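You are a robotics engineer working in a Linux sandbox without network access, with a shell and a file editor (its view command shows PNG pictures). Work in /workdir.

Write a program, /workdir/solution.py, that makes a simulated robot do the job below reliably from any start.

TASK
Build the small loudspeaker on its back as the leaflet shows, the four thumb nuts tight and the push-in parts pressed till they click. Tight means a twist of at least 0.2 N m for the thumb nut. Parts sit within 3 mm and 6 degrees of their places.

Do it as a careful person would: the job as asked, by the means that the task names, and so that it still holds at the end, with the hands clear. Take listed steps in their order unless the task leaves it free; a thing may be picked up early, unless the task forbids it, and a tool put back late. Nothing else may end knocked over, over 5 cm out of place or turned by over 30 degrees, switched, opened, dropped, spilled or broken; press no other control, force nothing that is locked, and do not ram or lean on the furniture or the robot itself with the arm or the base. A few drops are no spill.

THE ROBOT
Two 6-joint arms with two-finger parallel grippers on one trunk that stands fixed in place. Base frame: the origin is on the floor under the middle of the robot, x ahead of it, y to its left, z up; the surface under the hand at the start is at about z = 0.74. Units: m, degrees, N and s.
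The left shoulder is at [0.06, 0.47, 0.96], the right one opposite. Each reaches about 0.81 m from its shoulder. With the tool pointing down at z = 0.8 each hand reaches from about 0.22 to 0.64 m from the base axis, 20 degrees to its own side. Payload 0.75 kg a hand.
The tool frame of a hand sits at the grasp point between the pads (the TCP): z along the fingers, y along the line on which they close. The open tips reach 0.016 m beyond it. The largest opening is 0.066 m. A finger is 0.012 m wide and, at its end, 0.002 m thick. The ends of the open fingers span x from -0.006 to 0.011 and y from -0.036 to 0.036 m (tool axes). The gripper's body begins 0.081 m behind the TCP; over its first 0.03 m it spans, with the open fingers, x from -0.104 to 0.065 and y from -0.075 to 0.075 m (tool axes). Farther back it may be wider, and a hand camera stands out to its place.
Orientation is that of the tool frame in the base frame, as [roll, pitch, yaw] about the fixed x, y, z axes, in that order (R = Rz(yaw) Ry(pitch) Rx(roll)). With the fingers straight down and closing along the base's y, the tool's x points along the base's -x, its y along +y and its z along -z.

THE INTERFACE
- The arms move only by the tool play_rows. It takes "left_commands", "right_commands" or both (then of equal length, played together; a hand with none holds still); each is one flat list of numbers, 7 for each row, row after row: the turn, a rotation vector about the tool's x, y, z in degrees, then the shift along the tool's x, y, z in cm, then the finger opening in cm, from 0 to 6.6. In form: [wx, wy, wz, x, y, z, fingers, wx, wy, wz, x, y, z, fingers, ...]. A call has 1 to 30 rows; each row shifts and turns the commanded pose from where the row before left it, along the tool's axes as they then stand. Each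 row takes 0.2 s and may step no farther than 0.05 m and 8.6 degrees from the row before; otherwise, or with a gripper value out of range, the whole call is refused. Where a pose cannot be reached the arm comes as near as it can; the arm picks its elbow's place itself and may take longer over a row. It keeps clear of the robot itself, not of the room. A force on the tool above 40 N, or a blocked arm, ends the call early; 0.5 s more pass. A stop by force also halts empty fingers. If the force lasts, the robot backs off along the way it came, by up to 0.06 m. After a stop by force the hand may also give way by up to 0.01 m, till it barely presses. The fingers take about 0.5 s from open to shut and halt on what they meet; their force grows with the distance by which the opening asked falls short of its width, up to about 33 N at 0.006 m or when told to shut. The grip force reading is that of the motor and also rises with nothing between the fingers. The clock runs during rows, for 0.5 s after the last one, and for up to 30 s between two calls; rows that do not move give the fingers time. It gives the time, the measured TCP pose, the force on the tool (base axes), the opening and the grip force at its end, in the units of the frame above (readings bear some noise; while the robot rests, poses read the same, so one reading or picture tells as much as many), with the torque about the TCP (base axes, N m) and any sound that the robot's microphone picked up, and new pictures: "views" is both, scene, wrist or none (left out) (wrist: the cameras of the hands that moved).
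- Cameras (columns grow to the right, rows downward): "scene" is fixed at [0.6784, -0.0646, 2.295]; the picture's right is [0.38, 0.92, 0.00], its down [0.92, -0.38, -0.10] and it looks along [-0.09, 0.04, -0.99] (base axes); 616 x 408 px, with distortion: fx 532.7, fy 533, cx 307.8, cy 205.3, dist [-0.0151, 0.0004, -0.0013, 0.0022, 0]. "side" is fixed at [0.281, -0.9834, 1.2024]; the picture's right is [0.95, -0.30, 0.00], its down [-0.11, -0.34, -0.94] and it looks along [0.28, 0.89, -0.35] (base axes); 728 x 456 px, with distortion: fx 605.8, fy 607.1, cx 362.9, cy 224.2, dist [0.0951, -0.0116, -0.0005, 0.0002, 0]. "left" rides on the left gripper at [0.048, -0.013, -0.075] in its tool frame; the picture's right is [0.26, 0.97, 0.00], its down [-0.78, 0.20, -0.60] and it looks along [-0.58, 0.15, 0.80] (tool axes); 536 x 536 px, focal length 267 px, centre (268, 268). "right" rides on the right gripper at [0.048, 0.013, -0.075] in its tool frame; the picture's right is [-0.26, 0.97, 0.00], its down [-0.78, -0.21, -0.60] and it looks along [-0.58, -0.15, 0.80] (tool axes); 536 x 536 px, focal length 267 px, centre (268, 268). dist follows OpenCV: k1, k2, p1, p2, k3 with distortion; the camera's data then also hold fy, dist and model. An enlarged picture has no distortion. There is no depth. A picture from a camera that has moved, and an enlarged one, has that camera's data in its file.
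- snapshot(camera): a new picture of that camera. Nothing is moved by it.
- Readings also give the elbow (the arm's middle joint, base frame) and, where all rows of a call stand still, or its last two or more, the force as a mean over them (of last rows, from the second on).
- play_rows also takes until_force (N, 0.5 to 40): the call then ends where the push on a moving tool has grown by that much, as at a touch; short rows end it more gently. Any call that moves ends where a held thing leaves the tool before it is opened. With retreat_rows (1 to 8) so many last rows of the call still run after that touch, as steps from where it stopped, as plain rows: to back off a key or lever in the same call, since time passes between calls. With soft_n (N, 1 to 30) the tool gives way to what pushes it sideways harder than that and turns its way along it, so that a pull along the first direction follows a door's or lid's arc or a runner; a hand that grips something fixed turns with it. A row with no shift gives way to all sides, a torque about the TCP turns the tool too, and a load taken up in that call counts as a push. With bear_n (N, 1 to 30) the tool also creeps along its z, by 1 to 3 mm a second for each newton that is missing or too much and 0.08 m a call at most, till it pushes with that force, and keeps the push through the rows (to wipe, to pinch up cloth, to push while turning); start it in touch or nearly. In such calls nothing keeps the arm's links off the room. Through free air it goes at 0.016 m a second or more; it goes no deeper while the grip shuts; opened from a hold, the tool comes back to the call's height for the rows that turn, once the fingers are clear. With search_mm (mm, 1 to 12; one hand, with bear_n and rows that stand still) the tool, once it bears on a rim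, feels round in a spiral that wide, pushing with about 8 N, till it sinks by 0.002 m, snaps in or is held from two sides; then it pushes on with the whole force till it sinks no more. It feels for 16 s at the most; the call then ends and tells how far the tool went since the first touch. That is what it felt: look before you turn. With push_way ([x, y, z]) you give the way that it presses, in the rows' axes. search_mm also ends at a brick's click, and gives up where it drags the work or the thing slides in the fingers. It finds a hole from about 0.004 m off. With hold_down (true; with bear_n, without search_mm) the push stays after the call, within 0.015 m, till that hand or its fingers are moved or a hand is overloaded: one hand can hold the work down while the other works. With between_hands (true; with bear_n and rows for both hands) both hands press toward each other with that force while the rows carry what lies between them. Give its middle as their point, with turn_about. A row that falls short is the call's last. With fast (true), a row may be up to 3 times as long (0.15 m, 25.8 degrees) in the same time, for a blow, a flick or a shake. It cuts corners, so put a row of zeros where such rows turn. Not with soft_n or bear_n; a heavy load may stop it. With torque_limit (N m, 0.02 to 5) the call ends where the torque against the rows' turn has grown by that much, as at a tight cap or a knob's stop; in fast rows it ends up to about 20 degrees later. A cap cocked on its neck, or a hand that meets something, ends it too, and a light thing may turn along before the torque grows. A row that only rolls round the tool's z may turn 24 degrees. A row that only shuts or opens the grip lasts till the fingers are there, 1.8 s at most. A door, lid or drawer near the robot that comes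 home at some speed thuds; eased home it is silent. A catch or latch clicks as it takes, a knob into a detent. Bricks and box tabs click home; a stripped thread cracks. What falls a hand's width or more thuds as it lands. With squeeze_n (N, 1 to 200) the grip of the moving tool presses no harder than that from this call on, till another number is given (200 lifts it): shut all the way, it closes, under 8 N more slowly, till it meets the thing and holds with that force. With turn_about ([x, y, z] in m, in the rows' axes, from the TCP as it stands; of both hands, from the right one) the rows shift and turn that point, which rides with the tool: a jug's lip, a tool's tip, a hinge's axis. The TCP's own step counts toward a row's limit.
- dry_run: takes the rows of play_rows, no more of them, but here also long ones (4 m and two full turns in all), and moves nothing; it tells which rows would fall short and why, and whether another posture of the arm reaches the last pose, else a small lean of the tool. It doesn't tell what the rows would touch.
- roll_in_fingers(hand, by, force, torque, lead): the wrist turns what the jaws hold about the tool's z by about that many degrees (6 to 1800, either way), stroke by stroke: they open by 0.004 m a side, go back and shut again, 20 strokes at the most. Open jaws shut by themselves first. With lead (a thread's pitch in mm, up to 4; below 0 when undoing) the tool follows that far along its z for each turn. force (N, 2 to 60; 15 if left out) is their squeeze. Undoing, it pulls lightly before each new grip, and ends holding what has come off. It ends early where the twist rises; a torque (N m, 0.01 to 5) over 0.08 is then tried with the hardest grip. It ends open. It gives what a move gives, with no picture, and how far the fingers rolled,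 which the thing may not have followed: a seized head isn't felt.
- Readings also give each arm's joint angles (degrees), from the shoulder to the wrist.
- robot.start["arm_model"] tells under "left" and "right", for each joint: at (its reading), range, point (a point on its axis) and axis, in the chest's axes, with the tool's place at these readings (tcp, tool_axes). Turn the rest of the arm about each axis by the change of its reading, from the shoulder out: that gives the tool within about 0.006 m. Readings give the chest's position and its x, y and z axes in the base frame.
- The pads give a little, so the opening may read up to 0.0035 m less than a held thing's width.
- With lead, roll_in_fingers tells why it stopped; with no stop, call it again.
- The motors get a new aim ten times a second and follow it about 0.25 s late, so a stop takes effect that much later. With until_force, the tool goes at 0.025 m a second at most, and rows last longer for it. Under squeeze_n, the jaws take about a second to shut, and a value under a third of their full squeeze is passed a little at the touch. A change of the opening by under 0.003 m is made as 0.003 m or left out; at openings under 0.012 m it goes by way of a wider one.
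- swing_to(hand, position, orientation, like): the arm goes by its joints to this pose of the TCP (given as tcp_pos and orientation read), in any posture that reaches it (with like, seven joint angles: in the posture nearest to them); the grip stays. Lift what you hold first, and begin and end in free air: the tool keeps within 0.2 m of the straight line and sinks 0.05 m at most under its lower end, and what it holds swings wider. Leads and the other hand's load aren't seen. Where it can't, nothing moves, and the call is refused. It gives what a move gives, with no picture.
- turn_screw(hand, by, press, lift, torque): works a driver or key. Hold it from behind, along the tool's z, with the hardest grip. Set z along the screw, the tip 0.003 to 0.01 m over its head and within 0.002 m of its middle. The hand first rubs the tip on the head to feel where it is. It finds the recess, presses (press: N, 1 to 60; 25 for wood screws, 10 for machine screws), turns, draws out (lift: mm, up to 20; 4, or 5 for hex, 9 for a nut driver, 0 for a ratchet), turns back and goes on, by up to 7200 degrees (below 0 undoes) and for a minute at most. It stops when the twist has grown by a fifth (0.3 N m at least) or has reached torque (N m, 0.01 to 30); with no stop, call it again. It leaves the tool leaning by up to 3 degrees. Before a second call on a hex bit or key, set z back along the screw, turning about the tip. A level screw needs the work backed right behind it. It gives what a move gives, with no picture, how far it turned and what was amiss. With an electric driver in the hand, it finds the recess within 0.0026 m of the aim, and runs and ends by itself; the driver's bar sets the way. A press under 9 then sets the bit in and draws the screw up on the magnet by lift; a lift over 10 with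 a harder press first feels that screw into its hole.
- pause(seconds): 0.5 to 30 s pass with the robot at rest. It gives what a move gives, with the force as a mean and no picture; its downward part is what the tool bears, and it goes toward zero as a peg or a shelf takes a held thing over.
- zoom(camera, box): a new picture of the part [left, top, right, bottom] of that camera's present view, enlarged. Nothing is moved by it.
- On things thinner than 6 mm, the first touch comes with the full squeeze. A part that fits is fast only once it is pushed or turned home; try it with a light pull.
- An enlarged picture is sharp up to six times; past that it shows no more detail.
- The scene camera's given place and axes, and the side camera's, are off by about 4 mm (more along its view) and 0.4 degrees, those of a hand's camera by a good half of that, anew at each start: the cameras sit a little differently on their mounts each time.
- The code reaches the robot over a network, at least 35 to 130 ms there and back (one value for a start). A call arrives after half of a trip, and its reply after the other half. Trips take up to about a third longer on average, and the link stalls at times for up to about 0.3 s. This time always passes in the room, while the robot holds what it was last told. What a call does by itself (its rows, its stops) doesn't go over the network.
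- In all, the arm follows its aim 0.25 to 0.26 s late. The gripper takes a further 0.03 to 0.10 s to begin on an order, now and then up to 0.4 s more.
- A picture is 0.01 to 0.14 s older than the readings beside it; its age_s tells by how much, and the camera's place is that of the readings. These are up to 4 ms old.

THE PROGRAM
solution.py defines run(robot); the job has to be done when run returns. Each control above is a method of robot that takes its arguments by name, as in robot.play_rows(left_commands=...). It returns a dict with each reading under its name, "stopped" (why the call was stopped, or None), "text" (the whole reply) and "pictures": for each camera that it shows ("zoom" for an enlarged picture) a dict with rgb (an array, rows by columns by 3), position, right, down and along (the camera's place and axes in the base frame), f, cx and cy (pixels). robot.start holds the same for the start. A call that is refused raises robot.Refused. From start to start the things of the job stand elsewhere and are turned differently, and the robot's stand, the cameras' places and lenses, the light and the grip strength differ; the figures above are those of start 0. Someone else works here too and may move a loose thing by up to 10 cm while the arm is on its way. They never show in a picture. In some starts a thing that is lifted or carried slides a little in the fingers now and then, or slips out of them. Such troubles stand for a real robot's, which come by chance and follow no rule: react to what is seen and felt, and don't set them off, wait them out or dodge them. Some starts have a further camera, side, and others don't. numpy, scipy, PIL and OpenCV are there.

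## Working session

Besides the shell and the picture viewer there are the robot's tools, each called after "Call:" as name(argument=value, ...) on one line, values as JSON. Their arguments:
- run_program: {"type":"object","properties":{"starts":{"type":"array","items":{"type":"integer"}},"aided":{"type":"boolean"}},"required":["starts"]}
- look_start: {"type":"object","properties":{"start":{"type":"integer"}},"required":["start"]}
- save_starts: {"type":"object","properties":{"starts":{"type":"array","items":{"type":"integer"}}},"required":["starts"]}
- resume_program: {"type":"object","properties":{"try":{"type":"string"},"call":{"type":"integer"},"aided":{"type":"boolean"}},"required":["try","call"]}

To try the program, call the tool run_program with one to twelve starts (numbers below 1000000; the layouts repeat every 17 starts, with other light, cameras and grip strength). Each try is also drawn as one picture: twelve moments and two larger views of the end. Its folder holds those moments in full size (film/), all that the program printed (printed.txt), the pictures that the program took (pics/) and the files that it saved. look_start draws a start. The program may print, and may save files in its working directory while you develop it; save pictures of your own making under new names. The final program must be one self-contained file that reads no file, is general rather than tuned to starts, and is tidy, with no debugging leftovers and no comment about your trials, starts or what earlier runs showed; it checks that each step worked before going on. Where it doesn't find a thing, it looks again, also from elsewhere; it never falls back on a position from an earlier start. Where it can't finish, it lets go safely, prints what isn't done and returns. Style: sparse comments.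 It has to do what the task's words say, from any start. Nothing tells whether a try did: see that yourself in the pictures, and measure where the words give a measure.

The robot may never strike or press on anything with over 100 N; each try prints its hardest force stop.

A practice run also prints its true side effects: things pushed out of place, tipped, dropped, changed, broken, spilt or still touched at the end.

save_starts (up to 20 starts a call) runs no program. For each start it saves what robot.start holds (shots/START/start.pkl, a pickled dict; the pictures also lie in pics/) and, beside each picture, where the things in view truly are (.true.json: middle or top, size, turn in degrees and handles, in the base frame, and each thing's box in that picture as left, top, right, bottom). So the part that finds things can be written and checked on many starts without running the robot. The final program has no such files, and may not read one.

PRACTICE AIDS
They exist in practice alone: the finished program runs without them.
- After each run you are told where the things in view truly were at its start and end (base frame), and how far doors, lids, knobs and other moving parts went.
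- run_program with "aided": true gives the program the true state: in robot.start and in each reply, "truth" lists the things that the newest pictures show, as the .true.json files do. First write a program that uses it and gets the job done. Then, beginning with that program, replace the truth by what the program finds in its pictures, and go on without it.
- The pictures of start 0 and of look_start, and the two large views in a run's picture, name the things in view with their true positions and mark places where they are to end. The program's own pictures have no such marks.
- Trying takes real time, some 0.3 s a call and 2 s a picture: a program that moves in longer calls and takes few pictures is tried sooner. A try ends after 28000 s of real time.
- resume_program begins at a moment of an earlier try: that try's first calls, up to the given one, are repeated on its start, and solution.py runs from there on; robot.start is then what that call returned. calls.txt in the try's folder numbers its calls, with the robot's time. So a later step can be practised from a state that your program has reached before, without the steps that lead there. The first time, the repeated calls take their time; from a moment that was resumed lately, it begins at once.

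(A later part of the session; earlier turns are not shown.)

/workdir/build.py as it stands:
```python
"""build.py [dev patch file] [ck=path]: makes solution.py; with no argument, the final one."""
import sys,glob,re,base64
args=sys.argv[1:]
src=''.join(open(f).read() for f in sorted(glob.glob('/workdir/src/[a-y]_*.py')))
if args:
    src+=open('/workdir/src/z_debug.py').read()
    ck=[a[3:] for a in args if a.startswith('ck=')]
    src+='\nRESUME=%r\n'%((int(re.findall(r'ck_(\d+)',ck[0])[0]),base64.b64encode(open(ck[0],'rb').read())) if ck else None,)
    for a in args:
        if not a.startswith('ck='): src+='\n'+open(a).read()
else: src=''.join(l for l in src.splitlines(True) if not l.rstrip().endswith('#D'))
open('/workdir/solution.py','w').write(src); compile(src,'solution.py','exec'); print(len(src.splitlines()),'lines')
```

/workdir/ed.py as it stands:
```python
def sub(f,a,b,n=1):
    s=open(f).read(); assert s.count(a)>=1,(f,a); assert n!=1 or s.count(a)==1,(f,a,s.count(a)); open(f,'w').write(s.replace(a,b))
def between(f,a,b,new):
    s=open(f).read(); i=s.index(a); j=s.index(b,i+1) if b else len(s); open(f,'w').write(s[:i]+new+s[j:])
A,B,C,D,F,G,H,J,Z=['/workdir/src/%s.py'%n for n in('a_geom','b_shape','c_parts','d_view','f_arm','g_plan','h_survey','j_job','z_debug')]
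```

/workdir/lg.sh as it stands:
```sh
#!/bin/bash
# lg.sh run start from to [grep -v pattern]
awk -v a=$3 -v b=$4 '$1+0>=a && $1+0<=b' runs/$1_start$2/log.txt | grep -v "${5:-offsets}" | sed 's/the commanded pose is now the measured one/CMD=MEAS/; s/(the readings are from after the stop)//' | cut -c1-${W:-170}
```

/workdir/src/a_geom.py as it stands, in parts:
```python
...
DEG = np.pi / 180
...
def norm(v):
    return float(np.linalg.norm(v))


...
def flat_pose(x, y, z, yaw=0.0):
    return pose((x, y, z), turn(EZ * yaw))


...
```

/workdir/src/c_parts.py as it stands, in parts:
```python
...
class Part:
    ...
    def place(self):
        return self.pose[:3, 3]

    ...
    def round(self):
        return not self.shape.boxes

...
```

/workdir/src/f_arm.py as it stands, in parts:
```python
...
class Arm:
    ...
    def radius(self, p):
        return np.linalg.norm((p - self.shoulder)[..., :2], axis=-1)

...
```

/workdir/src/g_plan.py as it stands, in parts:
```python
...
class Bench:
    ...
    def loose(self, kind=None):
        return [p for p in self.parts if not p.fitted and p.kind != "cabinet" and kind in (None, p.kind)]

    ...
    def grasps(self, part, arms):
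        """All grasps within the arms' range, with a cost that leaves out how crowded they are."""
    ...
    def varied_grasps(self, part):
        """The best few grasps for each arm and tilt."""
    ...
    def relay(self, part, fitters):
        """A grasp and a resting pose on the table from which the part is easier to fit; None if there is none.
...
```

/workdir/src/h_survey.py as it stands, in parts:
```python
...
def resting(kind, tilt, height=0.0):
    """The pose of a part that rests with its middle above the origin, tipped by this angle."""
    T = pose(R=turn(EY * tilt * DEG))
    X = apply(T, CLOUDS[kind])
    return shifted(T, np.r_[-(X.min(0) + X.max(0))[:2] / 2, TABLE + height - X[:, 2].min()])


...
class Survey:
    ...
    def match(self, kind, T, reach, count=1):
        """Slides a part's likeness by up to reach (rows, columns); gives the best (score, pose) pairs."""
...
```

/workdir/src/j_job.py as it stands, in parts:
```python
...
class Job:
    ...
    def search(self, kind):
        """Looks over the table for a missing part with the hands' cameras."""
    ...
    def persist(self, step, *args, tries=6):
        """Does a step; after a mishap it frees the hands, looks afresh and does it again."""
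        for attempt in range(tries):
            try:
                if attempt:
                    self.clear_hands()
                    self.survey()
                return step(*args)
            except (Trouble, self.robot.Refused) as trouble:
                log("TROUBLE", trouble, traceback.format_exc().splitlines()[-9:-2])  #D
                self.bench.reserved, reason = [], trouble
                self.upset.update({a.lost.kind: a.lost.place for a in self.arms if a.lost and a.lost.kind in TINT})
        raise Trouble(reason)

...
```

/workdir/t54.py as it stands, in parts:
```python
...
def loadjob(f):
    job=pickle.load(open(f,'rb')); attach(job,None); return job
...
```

```bash
cd /workdir && for f in runs/034_start106 runs/036_start112 runs/037_start139; do grep "Traceback" $f/log.txt | cut -c1-200 | head -2; done; cat > t60.py <<'EOF'
exec(open('/workdir/t54.py').read().split("if __name__=='__main__':\n  ims")[0])
log=lambda *a:None
job=loadjob('runs/037_start130/ck_490.pkl'); B=job.bench
print([(q.kind,q.place[:2].round(2)) for q in B.parts if not q.fitted])
p=min(B.loose('nut'),key=lambda q:norm(q.place[:2]-(.667,-.053)))
for xy in ((.667,-.053),(.65,-.05),(.69,-.1),(.72,-.2),(.7,0.),(.75,.3)):
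  for tilt in (0,90,180):
    p.pose=flat_pose(*xy,0,1.)@resting('nut',tilt); t=time.time()
    G=B.varied_grasps(p); plan=B.relay(p,job.arms)
    print(xy,round(min(a.radius(p.place) for a in job.arms),3),tilt,len(B.grasps(p,job.arms)),len(G),sorted({(round(g.tilt/DEG),g.grip.penalty) for g in G}),plan and (round(plan[0].tilt/DEG),round(plan[0].cost,1),plan[1][:3,3],plan[1][:3,2]),round(time.time()-t,1))
EOF
python3 t60.py; cat src/e_kin.py
```

```text
304 TROUBLE the fingers lost the nut ['Traceback (most recent call last):', '  File "solution.py", line 1950, in persist', '    return step(*args)', '  File "solution.py", line 1934, in install', '   
612 TROUBLE the knob does not sit in its place ['Traceback (most recent call last):', '  File "solution.py", line 1964, in persist', '    return step(*args)', '  File "solution.py", line 1953, in inst
426 TROUBLE the nut could not be brought within reach ['Traceback (most recent call last):', '  File "solution.py", line 2050, in persist', '    return step(*args)', '  File "solution.py", line 2030, 
[('cabinet', array([0.3 , 0.04])), ('woofer', array([0.54, 0.31])), ('vent', array([0.33, 0.28])), ('vent', array([0.36, 0.37])), ('tweeter', array([0.69, 0.46])), ('nut', array([ 0.51, -0.3 ])), ('nut', array([ 0.67, -0.05])), ('knob', array([ 0.52, -0.18]))]
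(0.667, -0.053) 0.736 0 4 0 [] None 0.4
(0.667, -0.053) 0.73 90 2 1 [(-52, 0.0)] (-52, np.float64(8.9), array([ 0.485, -0.245,  0.753]), array([-0.459,  0.889,  0.   ])) 4.6
(0.667, -0.053) 0.736 180 12 0 [] None 0.9
(0.65, -0.05) 0.724 0 17 6 [(-47, 0.0), (-41, 0.0)] (-47, np.float64(1.7), array([ 0.455, -0.155,  0.74 ]), array([0., 0., 1.])) 15.5
(0.65, -0.05) 0.718 90 6 3 [(-52, 0.0), (-47, 0.0)] (-47, np.float64(2.8), array([ 0.485, -0.245,  0.753]), array([-0.459,  0.889,  0.   ])) 3.5
(0.65, -0.05) 0.724 180 45 8 [(-47, 0.0), (-41, 0.0)] (-47, np.float64(2.2), array([ 0.47 , -0.215,  0.753]), array([-0.534,  0.845, -0.   ])) 7.7
(0.69, -0.1) 0.731 0 7 1 [(-47, 0.0)] (-47, np.float64(4.6), array([ 0.47, -0.23,  0.74]), array([0., 0., 1.])) 8.5
(0.69, -0.1) 0.724 90 4 1 [(-52, 0.0)] (-52, np.float64(7.7), array([ 0.455, -0.2  ,  0.753]), array([ 0.459, -0.889,  0.   ])) 4.4
(0.69, -0.1) 0.731 180 18 3 [(-47, 0.0)] (-47, np.float64(5.1), array([ 0.47 , -0.23 ,  0.753]), array([-0.606,  0.796, -0.   ])) 3.5
(0.72, -0.2) 0.713 0 33 8 [(-47, 0.0), (-41, 0.0)] (-41, np.float64(0.8), array([ 0.47, -0.23,  0.74]), array([0., 0., 1.])) 1.0
(0.72, -0.2) 0.707 90 9 5 [(-52, 0.0), (-47, 0.0), (-41, 0.0)] (-47, np.float64(2.4), array([ 0.485, -0.245,  0.753]), array([-0.459,  0.889,  0.   ])) 3.6
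(0.72, -0.2) 0.713 180 99 8 [(-47, 0.0), (-41, 0.0)] (-47, np.float64(1.6), array([ 0.53 , -0.365,  0.753]), array([ 0.04 , -0.999, -0.   ])) 12.1
(0.7, 0.0) 0.794 0 0 0 [] None 0.4
(0.7, 0.0) 0.788 90 0 0 [] None 0.3
(0.7, 0.0) 0.794 180 0 0 [] None 0.8
(0.75, 0.3) 0.711 0 38 8 [(-47, 0.0), (-41, 0.0)] (-41, np.float64(0.8), array([0.575, 0.43 , 0.74 ]), array([0., 0., 1.])) 0.6
(0.75, 0.3) 0.708 90 18 10 [(-52, 1), (-47, 1), (-41, 1)] (-41, np.float64(2.5), array([0.455, 0.475, 0.753]), array([ 0.127, -0.992,  0.   ])) 1.2
(0.75, 0.3) 0.711 180 108 8 [(-47, 0.0), (-41, 0.0), (41, 0.0), (47, 0.0)] (-47, np.float64(1.6), array([0.515, 0.505, 0.753]), array([-0.534,  0.845, -0.   ])) 8.6

# ---------------------------------------------------------------- arm kinematics

SHOULDER = {"left": np.array([0.06, 0.47, 0.96]), "right": np.array([0.06, -0.47, 0.96])}
UPPER, FORE, WRIST = np.array([0.06, 0.0, 0.3]), 0.3, 0.1997
AXES = (EZ, EY, EY, EX, EY, EX)
HAND_AXES = np.array([[0.0, 0, 1], [0, 1, 0], [-1, 0, 0]])
LIMITS = np.radians([[-150, -60, -60, -100, 10, -166], [150, 69.4, 70, 100, 120, 166]])


def forward(side, q):
    """Tool pose and its Jacobian for joint angles q (the elbow reads 0 at a right angle)."""
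    p, R, points, axes = SHOULDER[side], np.eye(3), [], []
    for angle, axis, link in zip(q, AXES, (0 * EX, UPPER, FORE * EX, 0 * EX, WRIST * EX, 0 * EX)):
        points.append(p)
        axes.append(R @ axis)
        R = R @ turn(axis * angle)
        p = p + R @ link
    return pose(p, R @ HAND_AXES), np.c_[np.cross(axes, p - np.array(points)), axes].T


def inverse(side, T):
    """Joint angles for a tool pose, with the arm stretched toward it if it is too far."""
    w = T[:3, 3] - WRIST * T[:3, 2] - SHOULDER[side]
    upper, far = norm(UPPER), norm(w)
    lift = np.arccos(np.clip((upper ** 2 + far ** 2 - FORE ** 2) / (2 * upper * far), -1, 1))
    bend = np.arccos(np.clip((far ** 2 - upper ** 2 - FORE ** 2) / (2 * upper * FORE), -1, 1))
    slope = np.arctan2(w[2], norm(w[:2])) + lift
    heading, shoulder = bearing(w), np.arctan2(UPPER[2], UPPER[0]) - slope
    M = (turn(EZ * heading) @ turn(EY * (bend - slope))).T @ T[:3, :3] @ HAND_AXES.T
    return np.array([heading, shoulder, bend - slope - shoulder, np.arctan2(M[1, 0], -M[2, 0]),
                     np.arccos(np.clip(M[0, 0], -1, 1)), np.arctan2(M[0, 1], M[0, 2])])
```

```bash
cd /workdir && python3 - <<'EOF'
from ed import *
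sub(J, "            except (Trouble, self.robot.Refused) as trouble:\n                log(", "            except (Trouble, ValueError, self.robot.Refused) as trouble:\n                log(")
EOF
python3 build.py x0.py
```

```text
2177 lines
```

Call:
run_program(starts=[152,153,154,155,156,157,158,159,160,161,162,163], aided=true)

```text
start 152: the program ran to its end; ended at 1059 s after 650 calls; force stops 0; side effects: none; picture: runs/039_start152/film.png
truly, at the start (base frame, m): speaker cabinet middle [0.561, 0.004, 0.785], turned -1.0 degrees; damping block middle [0.724, 0.32, 0.752], turned -11.0 degrees; damping block middle [0.634, 0.256, 0.752], turned -93.0 degrees; speaker baffle middle [0.636, -0.426, 0.764], turned -141.0 degrees; crossover board middle [0.645, 0.157, 0.752], turned 168.0 degrees; thumb nut middle [0.391, -0.121, 0.747], turned -30.0 degrees; thumb nut middle [0.38, 0.073, 0.747], turned -75.0 degrees; thumb nut middle [0.423, -0.415, 0.747], turned 98.0 degrees; thumb nut middle [0.385, -0.208, 0.747], turned -170.0 degrees; woofer middle [0.477, 0.177, 0.775], turned -17.0 degrees; tweeter middle [0.354, 0.178, 0.756], turned -2.0 degrees; bass vent middle [0.524, 0.391, 0.755], turned -2.0 degrees; bass vent middle [0.379, 0.406, 0.755], turned -28.0 degrees; level knob middle [0.442, -0.36, 0.749], turned -79.0 degrees; baffle rest middle [0.589, -0.348, 0.747], turned -97.0 degrees
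truly, at the end (base frame, m): speaker cabinet middle [0.293, 0.05, 0.785], turned -93.0 degrees; damping block middle [0.321, 0.098, 0.762], turned -93.0 degrees; damping block middle [0.273, 0.101, 0.762], turned -93.0 degrees; speaker baffle middle [0.294, 0.05, 0.824], turned -93.0 degrees; thumb nut middle [0.223, -0.06, 0.831], turned 79.0 degrees; thumb nut middle [0.236, 0.167, 0.831], turned 47.0 degrees; thumb nut middle [0.351, -0.068, 0.831], turned -135.0 degrees; thumb nut middle [0.364, 0.16, 0.831], turned -62.0 degrees; woofer middle [0.296, 0.1, 0.815], turned -123.0 degrees; tweeter middle [0.291, -0.008, 0.818], turned -174.0 degrees; bass vent middle [0.242, 0.022, 0.808], turned 157.0 degrees; bass vent middle [0.342, 0.017, 0.808], turned -25.0 degrees; level knob middle [0.288, -0.058, 0.836], turned -112.0 degrees
troubles 0 cpu 78

start 153: the program ran to its end; ended at 1126 s after 687 calls; force stops 0; side effects: none; picture: runs/039_start153/film.png
truly, at the start (base frame, m): speaker cabinet middle [0.601, -0.062, 0.785], turned 175.0 degrees; damping block middle [0.554, 0.399, 0.752], turned 102.0 degrees; damping block middle [0.694, 0.346, 0.752], turned -21.0 degrees; speaker baffle middle [0.671, -0.322, 0.756], turned -149.0 degrees; crossover board middle [0.714, 0.238, 0.752], turned 103.0 degrees; thumb nut middle [0.48, -0.249, 0.747], turned -178.0 degrees; thumb nut middle [0.405, -0.08, 0.747], turned 170.0 degrees; thumb nut middle [0.475, -0.394, 0.747], turned -180.0 degrees; thumb nut middle [0.372, -0.026, 0.747], turned -150.0 degrees; woofer middle [0.488, 0.252, 0.775], turned -1.0 degrees; tweeter middle [0.514, 0.143, 0.756], turned 87.0 degrees; bass vent middle [0.603, 0.153, 0.755],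 turned -173.0 degrees; bass vent middle [0.38, 0.346, 0.755], turned -105.0 degrees; level knob middle [0.41, -0.268, 0.749], turned 12.0 degrees
truly, at the end (base frame, m): speaker cabinet middle [0.296, 0.045, 0.785], turned -93.0 degrees; damping block middle [0.274, 0.096, 0.762], turned 87.0 degrees; damping block middle [0.322, 0.094, 0.762], turned -92.0 degrees; speaker baffle middle [0.296, 0.044, 0.824], turned -93.0 degrees; crossover board middle [0.292, -0.027, 0.769], turned -93.0 degrees; thumb nut middle [0.225, -0.065, 0.831], turned -53.0 degrees; thumb nut middle [0.353, -0.072, 0.831], turned -61.0 degrees; thumb nut middle [0.366, 0.155, 0.831], turned -45.0 degrees; thumb nut middle [0.238, 0.162, 0.831], turned 7.0 degrees; woofer middle [0.299, 0.094, 0.815], turned -93.0 degrees; tweeter middle [0.293, -0.014, 0.818], turned -131.0 degrees; bass vent middle [0.344, 0.012, 0.808], turned -25.0 degrees; bass vent middle [0.244, 0.017, 0.808], turned -7.0 degrees; level knob middle [0.29, -0.064, 0.836], turned 104.0 degrees
troubles 1 cpu 92

start 154: the program ran to its end; ended at 1150 s after 655 calls; force stops 0; side effects: none; picture: runs/039_start154/film.png
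truly, at the start (base frame, m): speaker cabinet middle [0.416, -0.154, 0.785], turned -174.0 degrees; damping block middle [0.647, -0.074, 0.752], turned -49.0 degrees; damping block middle [0.563, 0.009, 0.752], turned -76.0 degrees; speaker baffle middle [0.765, -0.413, 0.763], turned 154.0 degrees; crossover board middle [0.662, 0.113, 0.752], turned 125.0 degrees; thumb nut middle [0.59, -0.542, 0.747], turned 21.0 degrees; thumb nut middle [0.437, -0.358, 0.747], turned -43.0 degrees; thumb nut middle [0.399, -0.308, 0.747], turned 98.0 degrees; thumb nut middle [0.314, -0.357, 0.747], turned 64.0 degrees; woofer middle [0.362, 0.126, 0.775], turned -42.0 degrees; tweeter middle [0.526, 0.15, 0.756], turned -110.0 degrees; bass vent middle [0.505, 0.489, 0.755], turned -136.0 degrees; bass vent middle [0.5, 0.239, 0.755], turned 34.0 degrees; level knob middle [0.403, 0.015, 0.749], turned 5.0 degrees; baffle rest middle [0.729, -0.357, 0.747], turned -91.0 degrees
truly, at the end (base frame, m): speaker cabinet middle [0.298, -0.05, 0.785], turned 92.0 degrees; damping block middle [0.276, -0.101, 0.762], turned -88.0 degrees; speaker baffle middle [0.298, -0.051, 0.824], turned 92.0 degrees; crossover board middle [0.296, 0.022, 0.769], turned 92.0 degrees; thumb nut middle [0.237, -0.166, 0.831], turned -65.0 degrees; thumb nut middle [0.231, 0.062, 0.831], turned -99.0 degrees; thumb nut middle [0.365, -0.163, 0.831], turned -15.0 degrees; thumb nut middle [0.359, 0.065, 0.831], turned -2.0 degrees; woofer middle [0.299, -0.101, 0.815], turned -22.0 degrees; tweeter middle [0.296, 0.007, 0.818], turned 105.0 degrees; bass vent middle [0.247, -0.022, 0.808], turned -113.0 degrees; bass vent middle [0.347, -0.019, 0.808], turned 5.0 degrees; level knob middle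 [0.294, 0.057, 0.836], turned 67.0 degrees
troubles 2 cpu 107

start 155: the program ran to its end; ended at 1171 s after 698 calls; force stops 1, the hardest at 40 N; side effects: none; picture: runs/039_start155/film.png
truly, at the start (base frame, m): speaker cabinet middle [0.553, 0.13, 0.785], turned -89.0 degrees; damping block middle [0.642, 0.482, 0.752], turned 80.0 degrees; damping block middle [0.552, 0.481, 0.752], turned -90.0 degrees; speaker baffle middle [0.686, -0.294, 0.765], turned 152.0 degrees; crossover board middle [0.762, 0.533, 0.752], turned 159.0 degrees; thumb nut middle [0.405, 0.064, 0.747], turned 64.0 degrees; thumb nut middle [0.407, -0.101, 0.747], turned 131.0 degrees; thumb nut middle [0.515, -0.053, 0.747], turned -22.0 degrees; thumb nut middle [0.372, -0.218, 0.747], turned -135.0 degrees; woofer middle [0.635, 0.373, 0.775], turned 174.0 degrees; tweeter middle [0.521, 0.338, 0.756], turned 14.0 degrees; bass vent middle [0.47, 0.493, 0.755], turned 139.0 degrees; bass vent middle [0.427, 0.369, 0.755], turned 5.0 degrees; baffle rest middle [0.651, -0.196, 0.747], turned -97.0 degrees
truly, at the end (base frame, m): speaker cabinet middle [0.296, 0.053, 0.785], turned -91.0 degrees; damping block middle [0.321, 0.103, 0.762], turned -91.0 degrees; damping block middle [0.272, 0.103, 0.762], turned -91.0 degrees; speaker baffle middle [0.295, 0.052, 0.824], turned -91.0 degrees; crossover board middle [0.295, -0.019, 0.769], turned -91.0 degrees; thumb nut middle [0.233, 0.168, 0.831], turned 168.0 degrees; thumb nut middle [0.361, 0.166, 0.831], turned -127.0 degrees; thumb nut middle [0.23, -0.06, 0.831], turned 125.0 degrees; thumb nut middle [0.358, -0.062, 0.831], turned -17.0 degrees; woofer middle [0.296, 0.102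, 0.815], turned -36.0 degrees; tweeter middle [0.294, -0.006, 0.818], turned 89.0 degrees; bass vent middle [0.245, 0.023, 0.808], turned -67.0 degrees; bass vent middle [0.345, 0.021, 0.808], turned 142.0 degrees; level knob middle [0.294, -0.056, 0.836], turned -79.0 degrees
troubles 1 cpu 89

start 156: the program ran to its end; ended at 337 s after 242 calls; force stops 0; side effects: none; picture: runs/039_start156/film.png
truly, at the start (base frame, m): speaker cabinet middle [0.443, 0.127, 0.785], turned -177.0 degrees; damping block middle [0.487, 0.468, 0.752], turned -151.0 degrees; damping block middle [0.585, 0.517, 0.752], turned -174.0 degrees; speaker baffle middle [0.569, -0.345, 0.759], turned 41.0 degrees; crossover board middle [0.477, 0.32, 0.752], turned -50.0 degrees; thumb nut middle [0.528, -0.056, 0.747], turned 76.0 degrees; thumb nut middle [0.327, -0.007, 0.747], turned -90.0 degrees; thumb nut middle [0.432, -0.035, 0.747], turned -172.0 degrees; thumb nut middle [0.52, -0.15, 0.747], turned 167.0 degrees; woofer middle [0.335, 0.403, 0.775], turned 75.0 degrees; tweeter middle [0.612, 0.432, 0.756], turned 19.0 degrees; bass vent middle [0.705, 0.545, 0.755], turned -81.0 degrees; bass vent middle [0.774, 0.46, 0.755], turned 138.0 degrees; level knob middle [0.345, -0.133, 0.749], turned 71.0 degrees
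truly, at the end (base frame, m): speaker cabinet middle [0.298, 0.05, 0.785], turned -91.0 degrees; damping block middle [0.275, 0.1, 0.762], turned -91.0 degrees; damping block middle [0.324, 0.099, 0.762], turned 89.0 degrees; speaker baffle middle [0.299, 0.051, 0.824], turned -91.0 degrees; crossover board middle [0.297, -0.022, 0.769], turned -91.0 degrees; thumb nut middle [0.528, -0.056, 0.747], turned 76.0 degrees; thumb nut middle [0.218, -0.108, 0.747], turned -31.0 degrees; thumb nut middle [0.441, -0.154, 0.747], turned -172.0 degrees; thumb nut middle [0.52, -0.15, 0.747], turned 167.0 degrees; woofer middle [0.335, 0.403, 0.775], turned 75.0 degrees; tweeter middle [0.612, 0.432, 0.756], turned 19.0 degrees; bass vent middle [0.705, 0.545, 0.755], turned -81.0 degrees; bass vent middle [0.774, 0.46, 0.755], turned 138.0 degrees; level knob middle [0.345, -0.133, 0.749], turned 71.0 degrees
Not done (no hand can get at the nut): nut, nut, nut, nut, tweeter, woofer, vent, vent, knob
troubles 6 cpu 105

start 157: the program ran to its end; ended at 1025 s after 605 calls; force stops 0; side effects: none; picture: runs/039_start157/film.png
truly, at the start (base frame, m): speaker cabinet middle [0.565, -0.08, 0.785], turned -87.0 degrees; damping block middle [0.463, 0.235, 0.752], turned 83.0 degrees; damping block middle [0.619, 0.351, 0.752], turned -48.0 degrees; speaker baffle middle [0.609, -0.576, 0.752], turned 146.0 degrees; crossover board middle [0.494, 0.147, 0.752], turned -154.0 degrees; thumb nut middle [0.46, -0.264, 0.747], turned -83.0 degrees; thumb nut middle [0.38, -0.185, 0.747], turned 78.0 degrees; thumb nut middle [0.581, -0.259, 0.747], turned 27.0 degrees; thumb nut middle [0.47, -0.327, 0.747], turned 32.0 degrees; woofer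 middle [0.466, 0.479, 0.775], turned 28.0 degrees; tweeter middle [0.748, 0.288, 0.756], turned 0.0 degrees; bass vent middle [0.356, 0.032, 0.755], turned 175.0 degrees; bass vent middle [0.338, 0.172, 0.755], turned 40.0 degrees; level knob middle [0.44, -0.023, 0.749], turned 58.0 degrees
truly, at the end (base frame, m): speaker cabinet middle [0.297, 0.047, 0.785], turned -95.0 degrees; damping block middle [0.277, 0.099, 0.762], turned 84.0 degrees; damping block middle [0.326, 0.095, 0.762], turned 85.0 degrees; speaker baffle middle [0.296, 0.047, 0.824], turned -95.0 degrees; crossover board middle [0.29, -0.024, 0.769], turned -96.0 degrees; thumb nut middle [0.35, -0.072, 0.831], turned 20.0 degrees; thumb nut middle [0.244, 0.167, 0.831], turned 146.0 degrees; thumb nut middle [0.222, -0.06, 0.831], turned 123.0 degrees; thumb nut middle [0.372, 0.155, 0.831], turned -155.0 degrees; woofer middle [0.301, 0.096, 0.815], turned -156.0 degrees; tweeter middle [0.291, -0.011, 0.818], turned -105.0 degrees; bass vent middle [0.343, 0.012, 0.808], turned -164.0 degrees; bass vent middle [0.243, 0.021, 0.808], turned 61.0 degrees; level knob middle [0.286, -0.061, 0.836], turned 40.0 degrees
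troubles 0 cpu 81

start 158: the program ran to its end; ended at 1019 s after 595 calls; force stops 1, the hardest at 40 N; side effects: none; picture: runs/039_start158/film.png
truly, at the start (base frame, m): speaker cabinet middle [0.559, 0.089, 0.785], turned -3.0 degrees; damping block middle [0.61, 0.443, 0.752], turned 150.0 degrees; damping block middle [0.436, 0.443, 0.752], turned 100.0 degrees; speaker baffle middle [0.638, -0.397, 0.763], turned -7.0 degrees; crossover board middle [0.557, 0.237, 0.752], turned -38.0 degrees; thumb nut middle [0.336, 0.078, 0.747], turned 91.0 degrees; thumb nut middle [0.314, -0.307, 0.747], turned -79.0 degrees; thumb nut middle [0.287, -0.074, 0.747], turned 151.0 degrees; thumb nut middle [0.332, -0.232, 0.747], turned -95.0 degrees; woofer middle [0.416, 0.27, 0.775], turned 36.0 degrees; tweeter middle [0.529, 0.518, 0.756], turned -62.0 degrees; bass vent middle [0.632, 0.324, 0.755], turned -13.0 degrees; bass vent middle [0.361, 0.152, 0.755], turned 73.0 degrees; level knob middle [0.526, -0.212, 0.749], turned -49.0 degrees; baffle rest middle [0.688, -0.277, 0.747], turned -97.0 degrees
truly, at the end (base frame, m): speaker cabinet middle [0.297, 0.048, 0.785], turned -91.0 degrees; damping block middle [0.322, 0.097, 0.762], turned -91.0 degrees; damping block middle [0.273, 0.097, 0.762], turned 89.0 degrees; speaker baffle middle [0.297, 0.048, 0.824], turned -91.0 degrees; thumb nut middle [0.234, 0.163, 0.831], turned -151.0 degrees; thumb nut middle [0.231, -0.065, 0.831], turned 52.0 degrees; thumb nut middle [0.362, 0.161, 0.831], turned 2.0 degrees; thumb nut middle [0.359, -0.067, 0.831], turned 26.0 degrees; woofer middle [0.297, 0.098, 0.815], turned 77.0 degrees; tweeter middle [0.296, -0.01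, 0.818], turned -32.0 degrees; bass vent middle [0.347, 0.018, 0.808], turned 157.0 degrees; bass vent middle [0.247, 0.019, 0.808], turned 9.0 degrees; level knob middle [0.296, -0.06, 0.836], turned -95.0 degrees
troubles 1 cpu 95

start 159: the program ran to its end; ended at 1037 s after 612 calls; force stops 0; side effects: none; picture: runs/039_start159/film.png
truly, at the start (base frame, m): speaker cabinet middle [0.5, -0.014, 0.785], turned -2.0 degrees; damping block middle [0.397, 0.242, 0.752], turned 48.0 degrees; damping block middle [0.345, 0.473, 0.752], turned 117.0 degrees; speaker baffle middle [0.706, -0.427, 0.762], turned -43.0 degrees; crossover board middle [0.287, 0.114, 0.752], turned 8.0 degrees; thumb nut middle [0.492, -0.178, 0.747], turned 50.0 degrees; thumb nut middle [0.312, -0.208, 0.747], turned -142.0 degrees; thumb nut middle [0.645, -0.157, 0.747], turned -9.0 degrees; thumb nut middle [0.637, -0.357, 0.747], turned 93.0 degrees; woofer middle [0.518, 0.187, 0.775], turned -79.0 degrees; tweeter middle [0.621, 0.497, 0.756], turned -84.0 degrees; bass vent middle [0.611, 0.326, 0.755], turned 65.0 degrees; bass vent middle [0.544, 0.434, 0.755], turned -125.0 degrees; level knob middle [0.559, -0.178, 0.749], turned 74.0 degrees
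truly, at the end (base frame, m): speaker cabinet middle [0.295, 0.036, 0.785], turned -99.0 degrees; damping block middle [0.279, 0.088, 0.762], turned 81.0 degrees; damping block middle [0.327, 0.081, 0.762], turned -99.0 degrees; speaker baffle middle [0.294, 0.035, 0.824], turned -99.0 degrees; crossover board middle [0.283, -0.035, 0.769], turned -99.0 degrees; thumb nut middle [0.34, -0.087, 0.831], turned 145.0 degrees; thumb nut middle [0.25, 0.159, 0.831], turned 6.0 degrees; thumb nut middle [0.376, 0.138, 0.831], turned 51.0 degrees; thumb nut middle [0.213, -0.066, 0.831], turned -151.0 degrees; woofer middle [0.302, 0.084, 0.815], turned 152.0 degrees; tweeter middle [0.285, -0.022, 0.818], turned -95.0 degrees; bass vent middle [0.24, 0.014, 0.808], turned -6.0 degrees; bass vent middle [0.339, -0.003, 0.808], turned 59.0 degrees; level knob middle [0.277, -0.071, 0.836], turned -130.0 degrees
troubles 1 cpu 86

start 160: the program ran to its end; ended at 1125 s after 631 calls; force stops 0; side effects: none; picture: runs/039_start160/film.png
truly, at the start (base frame, m): speaker cabinet middle [0.55, 0.016, 0.785], turned 169.0 degrees; damping block middle [0.596, 0.488, 0.752], turned 62.0 degrees; damping block middle [0.383, 0.215, 0.752], turned -12.0 degrees; speaker baffle middle [0.518, -0.472, 0.766], turned -17.0 degrees; crossover board middle [0.642, 0.186, 0.752], turned -132.0 degrees; thumb nut middle [0.517, -0.2, 0.747], turned -91.0 degrees; thumb nut middle [0.322, -0.081, 0.747], turned -80.0 degrees; thumb nut middle [0.428, -0.156, 0.747], turned 35.0 degrees; thumb nut middle [0.526, -0.475, 0.747], turned 103.0 degrees; woofer middle [0.412, 0.402, 0.775], turned -21.0 degrees; tweeter middle [0.569, 0.298, 0.756],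 turned 84.0 degrees; bass vent middle [0.665, 0.355, 0.755], turned 165.0 degrees; bass vent middle [0.347, 0.146, 0.755], turned -174.0 degrees; level knob middle [0.648, -0.137, 0.749], turned -5.0 degrees; baffle rest middle [0.636, -0.353, 0.747], turned -77.0 degrees
truly, at the end (base frame, m): speaker cabinet middle [0.295, 0.029, 0.785], turned -91.0 degrees; damping block middle [0.321, 0.079, 0.762], turned -91.0 degrees; damping block middle [0.273, 0.081, 0.762], turned 89.0 degrees; speaker baffle middle [0.295, 0.029, 0.824], turned -92.0 degrees; thumb nut middle [0.229, -0.083, 0.831], turned 29.0 degrees; thumb nut middle [0.234, 0.145, 0.831], turned 39.0 degrees; thumb nut middle [0.362, 0.142, 0.831], turned -168.0 degrees; thumb nut middle [0.357, -0.086, 0.831], turned -113.0 degrees; woofer middle [0.297, 0.079, 0.815], turned -9.0 degrees; tweeter middle [0.294, -0.029, 0.818], turned -109.0 degrees; bass vent middle [0.345, -0.003, 0.808], turned 137.0 degrees; bass vent middle [0.245, 0.0, 0.808], turned 148.0 degrees; level knob middle [0.292, -0.079, 0.836], turned -140.0 degrees
troubles 1 cpu 100

start 161: the program ran to its end; ended at 1168 s after 675 calls; force stops 0; side effects: none; picture: runs/039_start161/film.png
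truly, at the start (base frame, m): speaker cabinet middle [0.562, 0.142, 0.785], turned 2.0 degrees; damping block middle [0.33, 0.181, 0.752], turned -14.0 degrees; damping block middle [0.622, 0.626, 0.752], turned -65.0 degrees; speaker baffle middle [0.587, -0.273, 0.765], turned 163.0 degrees; crossover board middle [0.623, 0.46, 0.752], turned 143.0 degrees; thumb nut middle [0.372, -0.16, 0.747], turned 96.0 degrees; thumb nut middle [0.463, -0.088, 0.747], turned 171.0 degrees; thumb nut middle [0.414, -0.033, 0.747], turned -180.0 degrees; woofer middle [0.372, 0.373, 0.775], turned 86.0 degrees; tweeter middle [0.488, 0.513, 0.756], turned -29.0 degrees; bass vent middle [0.656, 0.374, 0.755], turned 11.0 degrees; bass vent middle [0.521, 0.33, 0.755], turned 80.0 degrees; level knob middle [0.58, -0.031, 0.749], turned -36.0 degrees; baffle rest middle [0.694, -0.176, 0.747], turned -106.0 degrees
truly, at the end (base frame, m): speaker cabinet middle [0.291, 0.048, 0.785], turned -89.0 degrees; damping block middle [0.267, 0.097, 0.762], turned -90.0 degrees; damping block middle [0.315, 0.098, 0.762], turned 91.0 degrees; speaker baffle middle [0.291, 0.047, 0.824], turned -89.0 degrees; crossover board middle [0.293, -0.024, 0.769], turned -89.0 degrees; thumb nut middle [0.229, -0.067, 0.831], turned -144.0 degrees; thumb nut middle [0.353, 0.163, 0.831], turned -33.0 degrees; thumb nut middle [0.357, -0.065, 0.831], turned -119.0 degrees; thumb nut middle [0.225, 0.161, 0.831], turned -56.0 degrees; woofer middle [0.29, 0.097, 0.815], turned 117.0 degrees; tweeter middle [0.292, -0.011, 0.818], turned 140.0 degrees; bass vent middle [0.341, 0.018, 0.807], turned 158.0 degrees; bass vent middle [0.242, 0.016, 0.808], turned 9.0 degrees; level knob middle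 [0.293, -0.061, 0.836], turned -126.0 degrees
troubles 1 cpu 99

start 162: the program ran to its end; ended at 1235 s after 730 calls; force stops 0; side effects: none; picture: runs/039_start162/film.png
truly, at the start (base frame, m): speaker cabinet middle [0.399, -0.079, 0.785], turned 85.0 degrees; damping block middle [0.394, 0.107, 0.752], turned -69.0 degrees; damping block middle [0.519, 0.455, 0.752], turned 46.0 degrees; speaker baffle middle [0.694, -0.46, 0.765], turned 69.0 degrees; crossover board middle [0.572, 0.258, 0.752], turned -22.0 degrees; thumb nut middle [0.555, -0.074, 0.747], turned 54.0 degrees; thumb nut middle [0.513, -0.283, 0.747], turned 57.0 degrees; thumb nut middle [0.357, -0.319, 0.747], turned 135.0 degrees; thumb nut middle [0.382, -0.488, 0.747], turned 175.0 degrees; woofer middle [0.606, 0.043, 0.775], turned -156.0 degrees; tweeter middle [0.64, 0.46, 0.756], turned 1.0 degrees; bass vent middle [0.734, 0.394, 0.755], turned 175.0 degrees; bass vent middle [0.313, 0.211, 0.755], turned 2.0 degrees; level knob middle [0.614, -0.103, 0.749], turned 90.0 degrees
truly, at the end (base frame, m): speaker cabinet middle [0.297, 0.023, 0.785], turned 89.0 degrees; damping block middle [0.322, -0.028, 0.762], turned -91.0 degrees; speaker baffle middle [0.297, 0.023, 0.824], turned 89.0 degrees; crossover board middle [0.298, 0.095, 0.769], turned 89.0 degrees; thumb nut middle [0.235, 0.138, 0.831], turned 4.0 degrees; thumb nut middle [0.36, -0.091, 0.831], turned -37.0 degrees; thumb nut middle [0.232, -0.09, 0.831], turned 37.0 degrees; thumb nut middle [0.363, 0.137, 0.831], turned 110.0 degrees; woofer middle [0.297, -0.027, 0.815], turned 113.0 degrees; tweeter middle [0.298, 0.081, 0.818], turned 147.0 degrees; bass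 vent middle [0.248, 0.053, 0.808], turned -24.0 degrees; bass vent middle [0.348, 0.052, 0.808], turned 112.0 degrees; level knob middle [0.299, 0.131, 0.836], turned -30.0 degrees
troubles 2 cpu 103

start 163: the program ran to its end; ended at 951 s after 567 calls; force stops 0; side effects: none; picture: runs/039_start163/film.png
truly, at the start (base frame, m): speaker cabinet middle [0.518, 0.027, 0.785], turned 95.0 degrees; damping block middle [0.716, 0.369, 0.752], turned -81.0 degrees; damping block middle [0.618, 0.476, 0.752], turned -47.0 degrees; speaker baffle middle [0.579, -0.381, 0.764], turned 121.0 degrees; crossover board middle [0.459, 0.317, 0.752], turned -128.0 degrees; thumb nut middle [0.382, 0.07, 0.747], turned -38.0 degrees; thumb nut middle [0.484, -0.171, 0.747], turned -74.0 degrees; thumb nut middle [0.379, -0.297, 0.747], turned 16.0 degrees; woofer middle [0.337, 0.266, 0.775], turned -81.0 degrees; tweeter middle [0.774, 0.449, 0.756], turned 91.0 degrees; bass vent middle [0.59, 0.287, 0.755], turned -112.0 degrees; bass vent middle [0.482, 0.414, 0.755], turned -2.0 degrees; level knob middle [0.318, -0.01, 0.749], turned 163.0 degrees
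truly, at the end (base frame, m): speaker cabinet middle [0.295, 0.023, 0.785], turned 93.0 degrees; damping block middle [0.273, -0.028, 0.762], turned -87.0 degrees; damping block middle [0.322, -0.025, 0.762], turned 93.0 degrees; speaker baffle middle [0.294, 0.022, 0.824], turned 93.0 degrees; crossover board middle [0.291, 0.095, 0.769], turned 93.0 degrees; thumb nut middle [0.225, 0.134, 0.831], turned -53.0 degrees; thumb nut middle [0.353, 0.14, 0.831], turned -106.0 degrees; thumb nut middle [0.236, -0.094, 0.831], turned -66.0 degrees; thumb nut middle [0.364, -0.088, 0.831], turned 6.0 degrees; woofer middle [0.297, -0.028, 0.815], turned -92.0 degrees; tweeter middle [0.291, 0.08, 0.818], turned 79.0 degrees; bass vent middle [0.243, 0.05, 0.808], turned -67.0 degrees; bass vent middle [0.343, 0.055, 0.808], turned -85.0 degrees; level knob middle [0.289, 0.13, 0.836], turned -1.0 degrees
troubles 0 cpu 68
```

```bash
cd /workdir; for d in runs/039*; do echo "== $d"; grep -h "TROUBLE\|NOT SEEN\|NO CLICK\|SWING ST\|AT SEAT\|FALLEN\|TUMBLED" $d/log.txt | sed "s/\['.*line [0-9]*, in \([a-z_]*\).*line [0-9]*, in \([a-z_]*\).*/(\1 \2)/; s/TROUBLE/!!/; s/  */ /g" | cut -c1-110 | tr '\n' ';'; echo; done; W=170 ./lg.sh 039 156 36 240 "offsets\|cand\|descend\|rise\| call \|swing\|tumbled\| fit \|hold\|MISS\|FED\|GRIP" | grep -i "nut\|CHECK\|HAUL" | head -50
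```

```text
== runs/039_start152

== runs/039_start153
490 !! the tweeter slipped out of the fingers (swing_joints hear);506 TUMBLED tweeter 0.721 137 0.755 164 [0.455 0.414 0.737] [-0.281 -0.309 0.909];510 TUMBLED tweeter 0.545 173 0.757 161 [0.45 0.404 0.738] [-0.061 0.044 0.997];
== runs/039_start154
42 !! the woofer is not where it was (relay take);241 !! the baffle slipped out of the fingers (send hear);256 AT SEAT baffle 0.461 [-2.5 -2.6 20.5] [-2.0 2.9 0.3];
== runs/039_start155
178 !! the block does not sit in its place (install check_seated);194 AT SEAT block 0.925 [-2.5 1.8 6.5] [3.2 6.9 0.8];
== runs/039_start156
199 !! the nut is not where it was (relay take);210 !! no hand can get at the nut (fetch relay);218 !! no hand can get at the nut (fetch relay);226 !! no hand can get at the nut (fetch relay);234 !! no hand can get at the nut (fetch relay);242 !! no hand can get at the nut (fetch relay);
== runs/039_start157

== runs/039_start158
196 !! the baffle slipped out of the fingers (send hear);219 SWING STOPPED;
== runs/039_start159
376 !! the nut is not where it was (fetch take);
== runs/039_start160
92 !! the board slipped out of the fingers (swing_joints hear);
== runs/039_start161
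599 NO CLICK;608 NO CLICK;617 NO CLICK;618 !! the knob does not sit in its place (install check_seated);628 AT SEAT knob 0.262 [-1.3 -3.9 6.0] [0.4 -0.2 -0.0];633 FALLEN knob 0.336 0.931 [ 0.314 -0.079 0.834] [ 0.3 -0.069 0.834] [ 0.83 -0.555 0.063];633 FALLEN knob 0.142 0.521 [ 0.287 -0.032 0.844] [ 0.287 -0.029 0.835] [-0.391 0.239 0.889];633 FALLEN knob 0.119 0.574 [ 0.274 -0.028 0.844] [ 0.278 -0.026 0.835] [ 0.469 -0.019 0.883];
== runs/039_start162
118 !! the block does not sit in its place (install check_seated);133 AT SEAT block 0.949 [1.0 -2.2 3.5] [-1.0 -5.4 -0.3];455 NO CLICK;463 NO CLICK;471 NO CLICK;472 !! the tweeter does not sit in its place (install check_seated);487 AT SEAT tweeter 0.937 [0.1 4.7 18.5] [2.2 44.8 -171.3];
== runs/039_start163

36 found nut [ 0.527 -0.057  0.74 ] [ 0. -0.  1.] 1.32
36 found nut [ 0.519 -0.151  0.74 ] [ 0. -0.  1.] 1.3
36 found nut [ 0.325 -0.006  0.74 ] [ 0. -0.  1.] 1.26
36 found nut [ 0.43  -0.035  0.74 ] [ 0. -0.  1.] 1.18
36 CHECKPOINT surveyed
36 RELAY nut right tilt 0.0 pen 0.0 [ 0.325 -0.006  0.74 ] [ 0. -0.  1.] [ 0.275 -0.17   0.74 ] [-0.  0.  1.]
40 TRUTH nut [0.327, -0.007, 0.747] -90.0 0 [0.74, 0.754]
50 RELAY nut right tilt 0.0 pen 0.0 [ 0.43  -0.035  0.74 ] [ 0. -0.  1.] [ 0.44  -0.155  0.74 ] [-0.  0.  1.]
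55 TRUTH nut [0.432, -0.035, 0.747] -172.0 0 [0.74, 0.754]
65 HAUL left [-0.124  0.     0.056] 20.0 11
79 CHECKPOINT board
103 CHECKPOINT block
123 CHECKPOINT block
171 CHECKPOINT baffle
194 CHECKPOINT nut
194 RELAY nut right tilt 41.0 pen 0.0 [ 0.276 -0.169  0.74 ] [-0.  0.  1.] [0.47  0.085 0.74 ] [ 0. -0.  1.]
199 TRUTH nut [0.246, -0.137, 0.747] -30.0 0 [0.74, 0.754]
199 TROUBLE the nut is not where it was ['  File "solution.py", line 1813, in fetch', '    self.relay(part, self.cabinet.pose, fitters)', '    ~~~~~~~~~~^^^^^^^^^^^^^^^^^
210 found nut [ 0.519 -0.15   0.74 ] [ 0. -0.  1.] 1.32
210 found nut [ 0.527 -0.056  0.74 ] [ 0. -0.  1.] 1.3
210 found nut [ 0.439 -0.153  0.74 ] [ 0. -0.  1.] 1.24
210 found nut [ 0.215 -0.107  0.74 ] [ 0. -0.  1.] 1.03
210 NO PLAN nut [ 0.215 -0.107  0.74 ] [ 0. -0.  1.]
210 TROUBLE no hand can get at the nut ['  File "solution.py", line 2037, in install', '    arm, S = self.fetch(kind, seat)', '             ~~~~~~~~~~^^^^^^^^^^^^', '  Fi
218 found nut [ 0.527 -0.056  0.74 ] [ 0. -0.  1.] 1.32
218 found nut [ 0.519 -0.15   0.74 ] [ 0. -0.  1.] 1.31
218 found nut [ 0.439 -0.153  0.74 ] [ 0. -0.  1.] 1.25
218 found nut [ 0.215 -0.107  0.74 ] [ 0. -0.  1.] 1.01
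218 NO PLAN nut [ 0.215 -0.107  0.74 ] [ 0. -0.  1.]
218 TROUBLE no hand can get at the nut ['  File "solution.py", line 2037, in install', '    arm, S = self.fetch(kind, seat)', '             ~~~~~~~~~~^^^^^^^^^^^^', '  Fi
226 found nut [ 0.519 -0.15   0.74 ] [ 0. -0.  1.] 1.32
226 found nut [ 0.527 -0.056  0.74 ] [ 0. -0.  1.] 1.31
226 found nut [ 0.44  -0.153  0.74 ] [ 0. -0.  1.] 1.23
226 found nut [ 0.215 -0.107  0.74 ] [ 0. -0.  1.] 1.03
226 NO PLAN nut [ 0.215 -0.107  0.74 ] [ 0. -0.  1.]
226 TROUBLE no hand can get at the nut ['  File "solution.py", line 2037, in install', '    arm, S = self.fetch(kind, seat)', '             ~~~~~~~~~~^^^^^^^^^^^^', '  Fi
234 found nut [ 0.519 -0.15   0.74 ] [ 0. -0.  1.] 1.3
234 found nut [ 0.527 -0.056  0.74 ] [ 0. -0.  1.] 1.3
234 found nut [ 0.44  -0.153  0.74 ] [ 0. -0.  1.] 1.23
234 found nut [ 0.216 -0.107  0.74 ] [ 0. -0.  1.] 1.03
234 NO PLAN nut [ 0.216 -0.107  0.74 ] [ 0. -0.  1.]
234 TROUBLE no hand can get at the nut ['  File "solution.py", line 2037, in install', '    arm, S = self.fetch(kind, seat)', '             ~~~~~~~~~~^^^^^^^^^^^^', '  Fi
```

View /workdir/runs/039_start156/film.png

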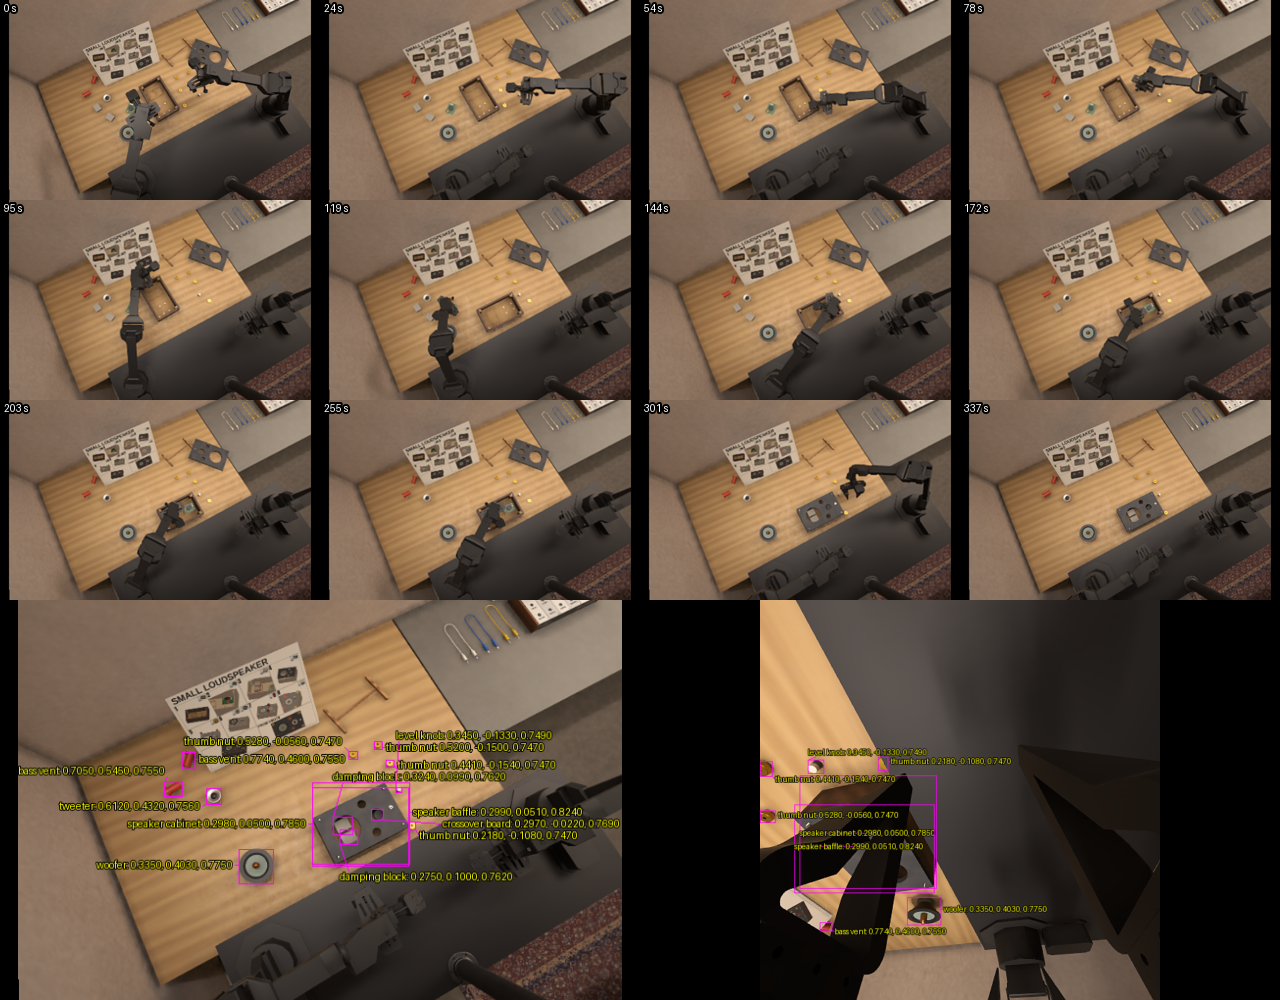

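```bash
cd /workdir && cat > t61.py <<'EOF'
import glob,re,numpy as np
n=0
for d in sorted(glob.glob('runs/03[0-6]*')+glob.glob('runs/03[89]*')):
    try: L=open(d+'/log.txt').read().splitlines()
    except: continue
    if not any('CHECKPOINT surveyed' in l for l in L): continue
    n+=1
    for i,l in enumerate(L):
        m=re.match(r'(\d+) TROUBLE the (\w+) is not where it was',l)
        if not m or m[2]=='cabinet': continue
        k=m[2]
        pl=[x for x in L[:i] if re.search(r'(RELAY|INSTALL) '+k,x)]
        if not pl: continue
        p=np.array(re.search(r'\[([^\]]*)\]',pl[-1])[1].split(),float)
        before=[np.array(re.search(r'\[([^\]]*)\]',x)[1].split(),float) for x in L[:i] if 'found '+k in x]
        nxt=[x for x in L[i:i+400] if 'found '+k in x]; 
        if not nxt: print(d[5:],m[1],k,p,'not found'); continue
        c=nxt[0].split()[0]; P=[np.array(re.search(r'\[([^\]]*)\]',x)[1].split(),float) for x in nxt if x.split()[0]==c]
        P=[q for q in P if min(np.linalg.norm((q-b)[:2]) for b in before)>.012] or P
        q=min(P,key=lambda q:np.linalg.norm((q-p)[:2]))
        print(d[5:],m[1],k,p[:2],q[:2],round(np.linalg.norm((q-p)[:2]),3))
print(n)
EOF
python3 t61.py
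```

```text
030_start68 44 tweeter [0.52  0.148] [0.442 0.178] 0.084
030_start70 278 baffle [ 0.534 -0.288] [ 0.537 -0.288] 0.003
030_start73 77 nut [ 0.285 -0.072] [ 0.28  -0.018] 0.054
030_start73 484 baffle [ 0.641 -0.396] [ 0.64  -0.396] 0.001
033_start85 100 board [0.719 0.246] [0.629 0.253] 0.09
033_start86 128 block [0.561 0.01 ] [0.647 0.019] 0.086
033_start87 237 baffle [ 0.524 -0.289] [ 0.524 -0.289] 0.0
033_start88 592 knob [ 0.341 -0.132] [ 0.388 -0.171] 0.061
033_start90 329 baffle [ 0.641 -0.395] [ 0.641 -0.395] 0.0
033_start90 342 baffle [ 0.641 -0.395] [ 0.641 -0.395] 0.0
033_start94 36 block [0.395 0.106] [0.476 0.121] 0.082
033_start98 169 baffle [ 0.541 -0.397] [ 0.541 -0.395] 0.002
033_start99 157 baffle [ 0.556 -0.352] [ 0.535 -0.375] 0.031
034_start105 42 nut [ 0.324 -0.007] [0.253 0.062] 0.099
034_start107 294 nut [0.516 0.338] [0.554 0.404] 0.076
034_start108 72 board [0.366 0.34 ] [0.452 0.372] 0.092
034_start110 579 vent [0.53  0.357] [0.529 0.356] 0.001
034_start117 85 board [0.482 0.33 ] [0.505 0.397] 0.071
034_start86 552 vent [0.514 0.253] [0.501 0.25 ] 0.013
036_start105 42 nut [ 0.324 -0.007] [ 0.355 -0.081] 0.08
036_start108 191 nut [ 0.311 -0.21 ] [ 0.377 -0.138] 0.098
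036_start109 366 nut [ 0.522 -0.198] [ 0.591 -0.186] 0.07
036_start113 311 nut [0.486 0.096] [0.495 0.179] 0.083
036_start115 356 nut [ 0.331 -0.288] [ 0.355 -0.352] 0.068
036_start118 86 nut [0.384 0.07 ] [0.355 0.014] 0.063
036_start124 36 vent [0.365 0.178] [0.33  0.234] 0.066
038_start115 325 nut [0.472 0.085] [0.521 0.045] 0.063
038_start143 83 board [0.644 0.191] [0.646 0.286] 0.095
038_start143 157 block [0.594 0.492] [0.596 0.492] 0.002
038_start145 308 nut [ 0.355 -0.321] [ 0.42  -0.373] 0.083
038_start150 576 knob [ 0.381 -0.244] [ 0.346 -0.203] 0.054
038_start151 391 nut [0.44  0.059] [0.499 0.071] 0.06
039_start154 42 woofer [0.36  0.126] [0.401 0.174] 0.063
039_start156 199 nut [ 0.276 -0.169] [ 0.215 -0.107] 0.087
039_start159 376 nut [ 0.639 -0.357] [ 0.64  -0.285] 0.072
72
```

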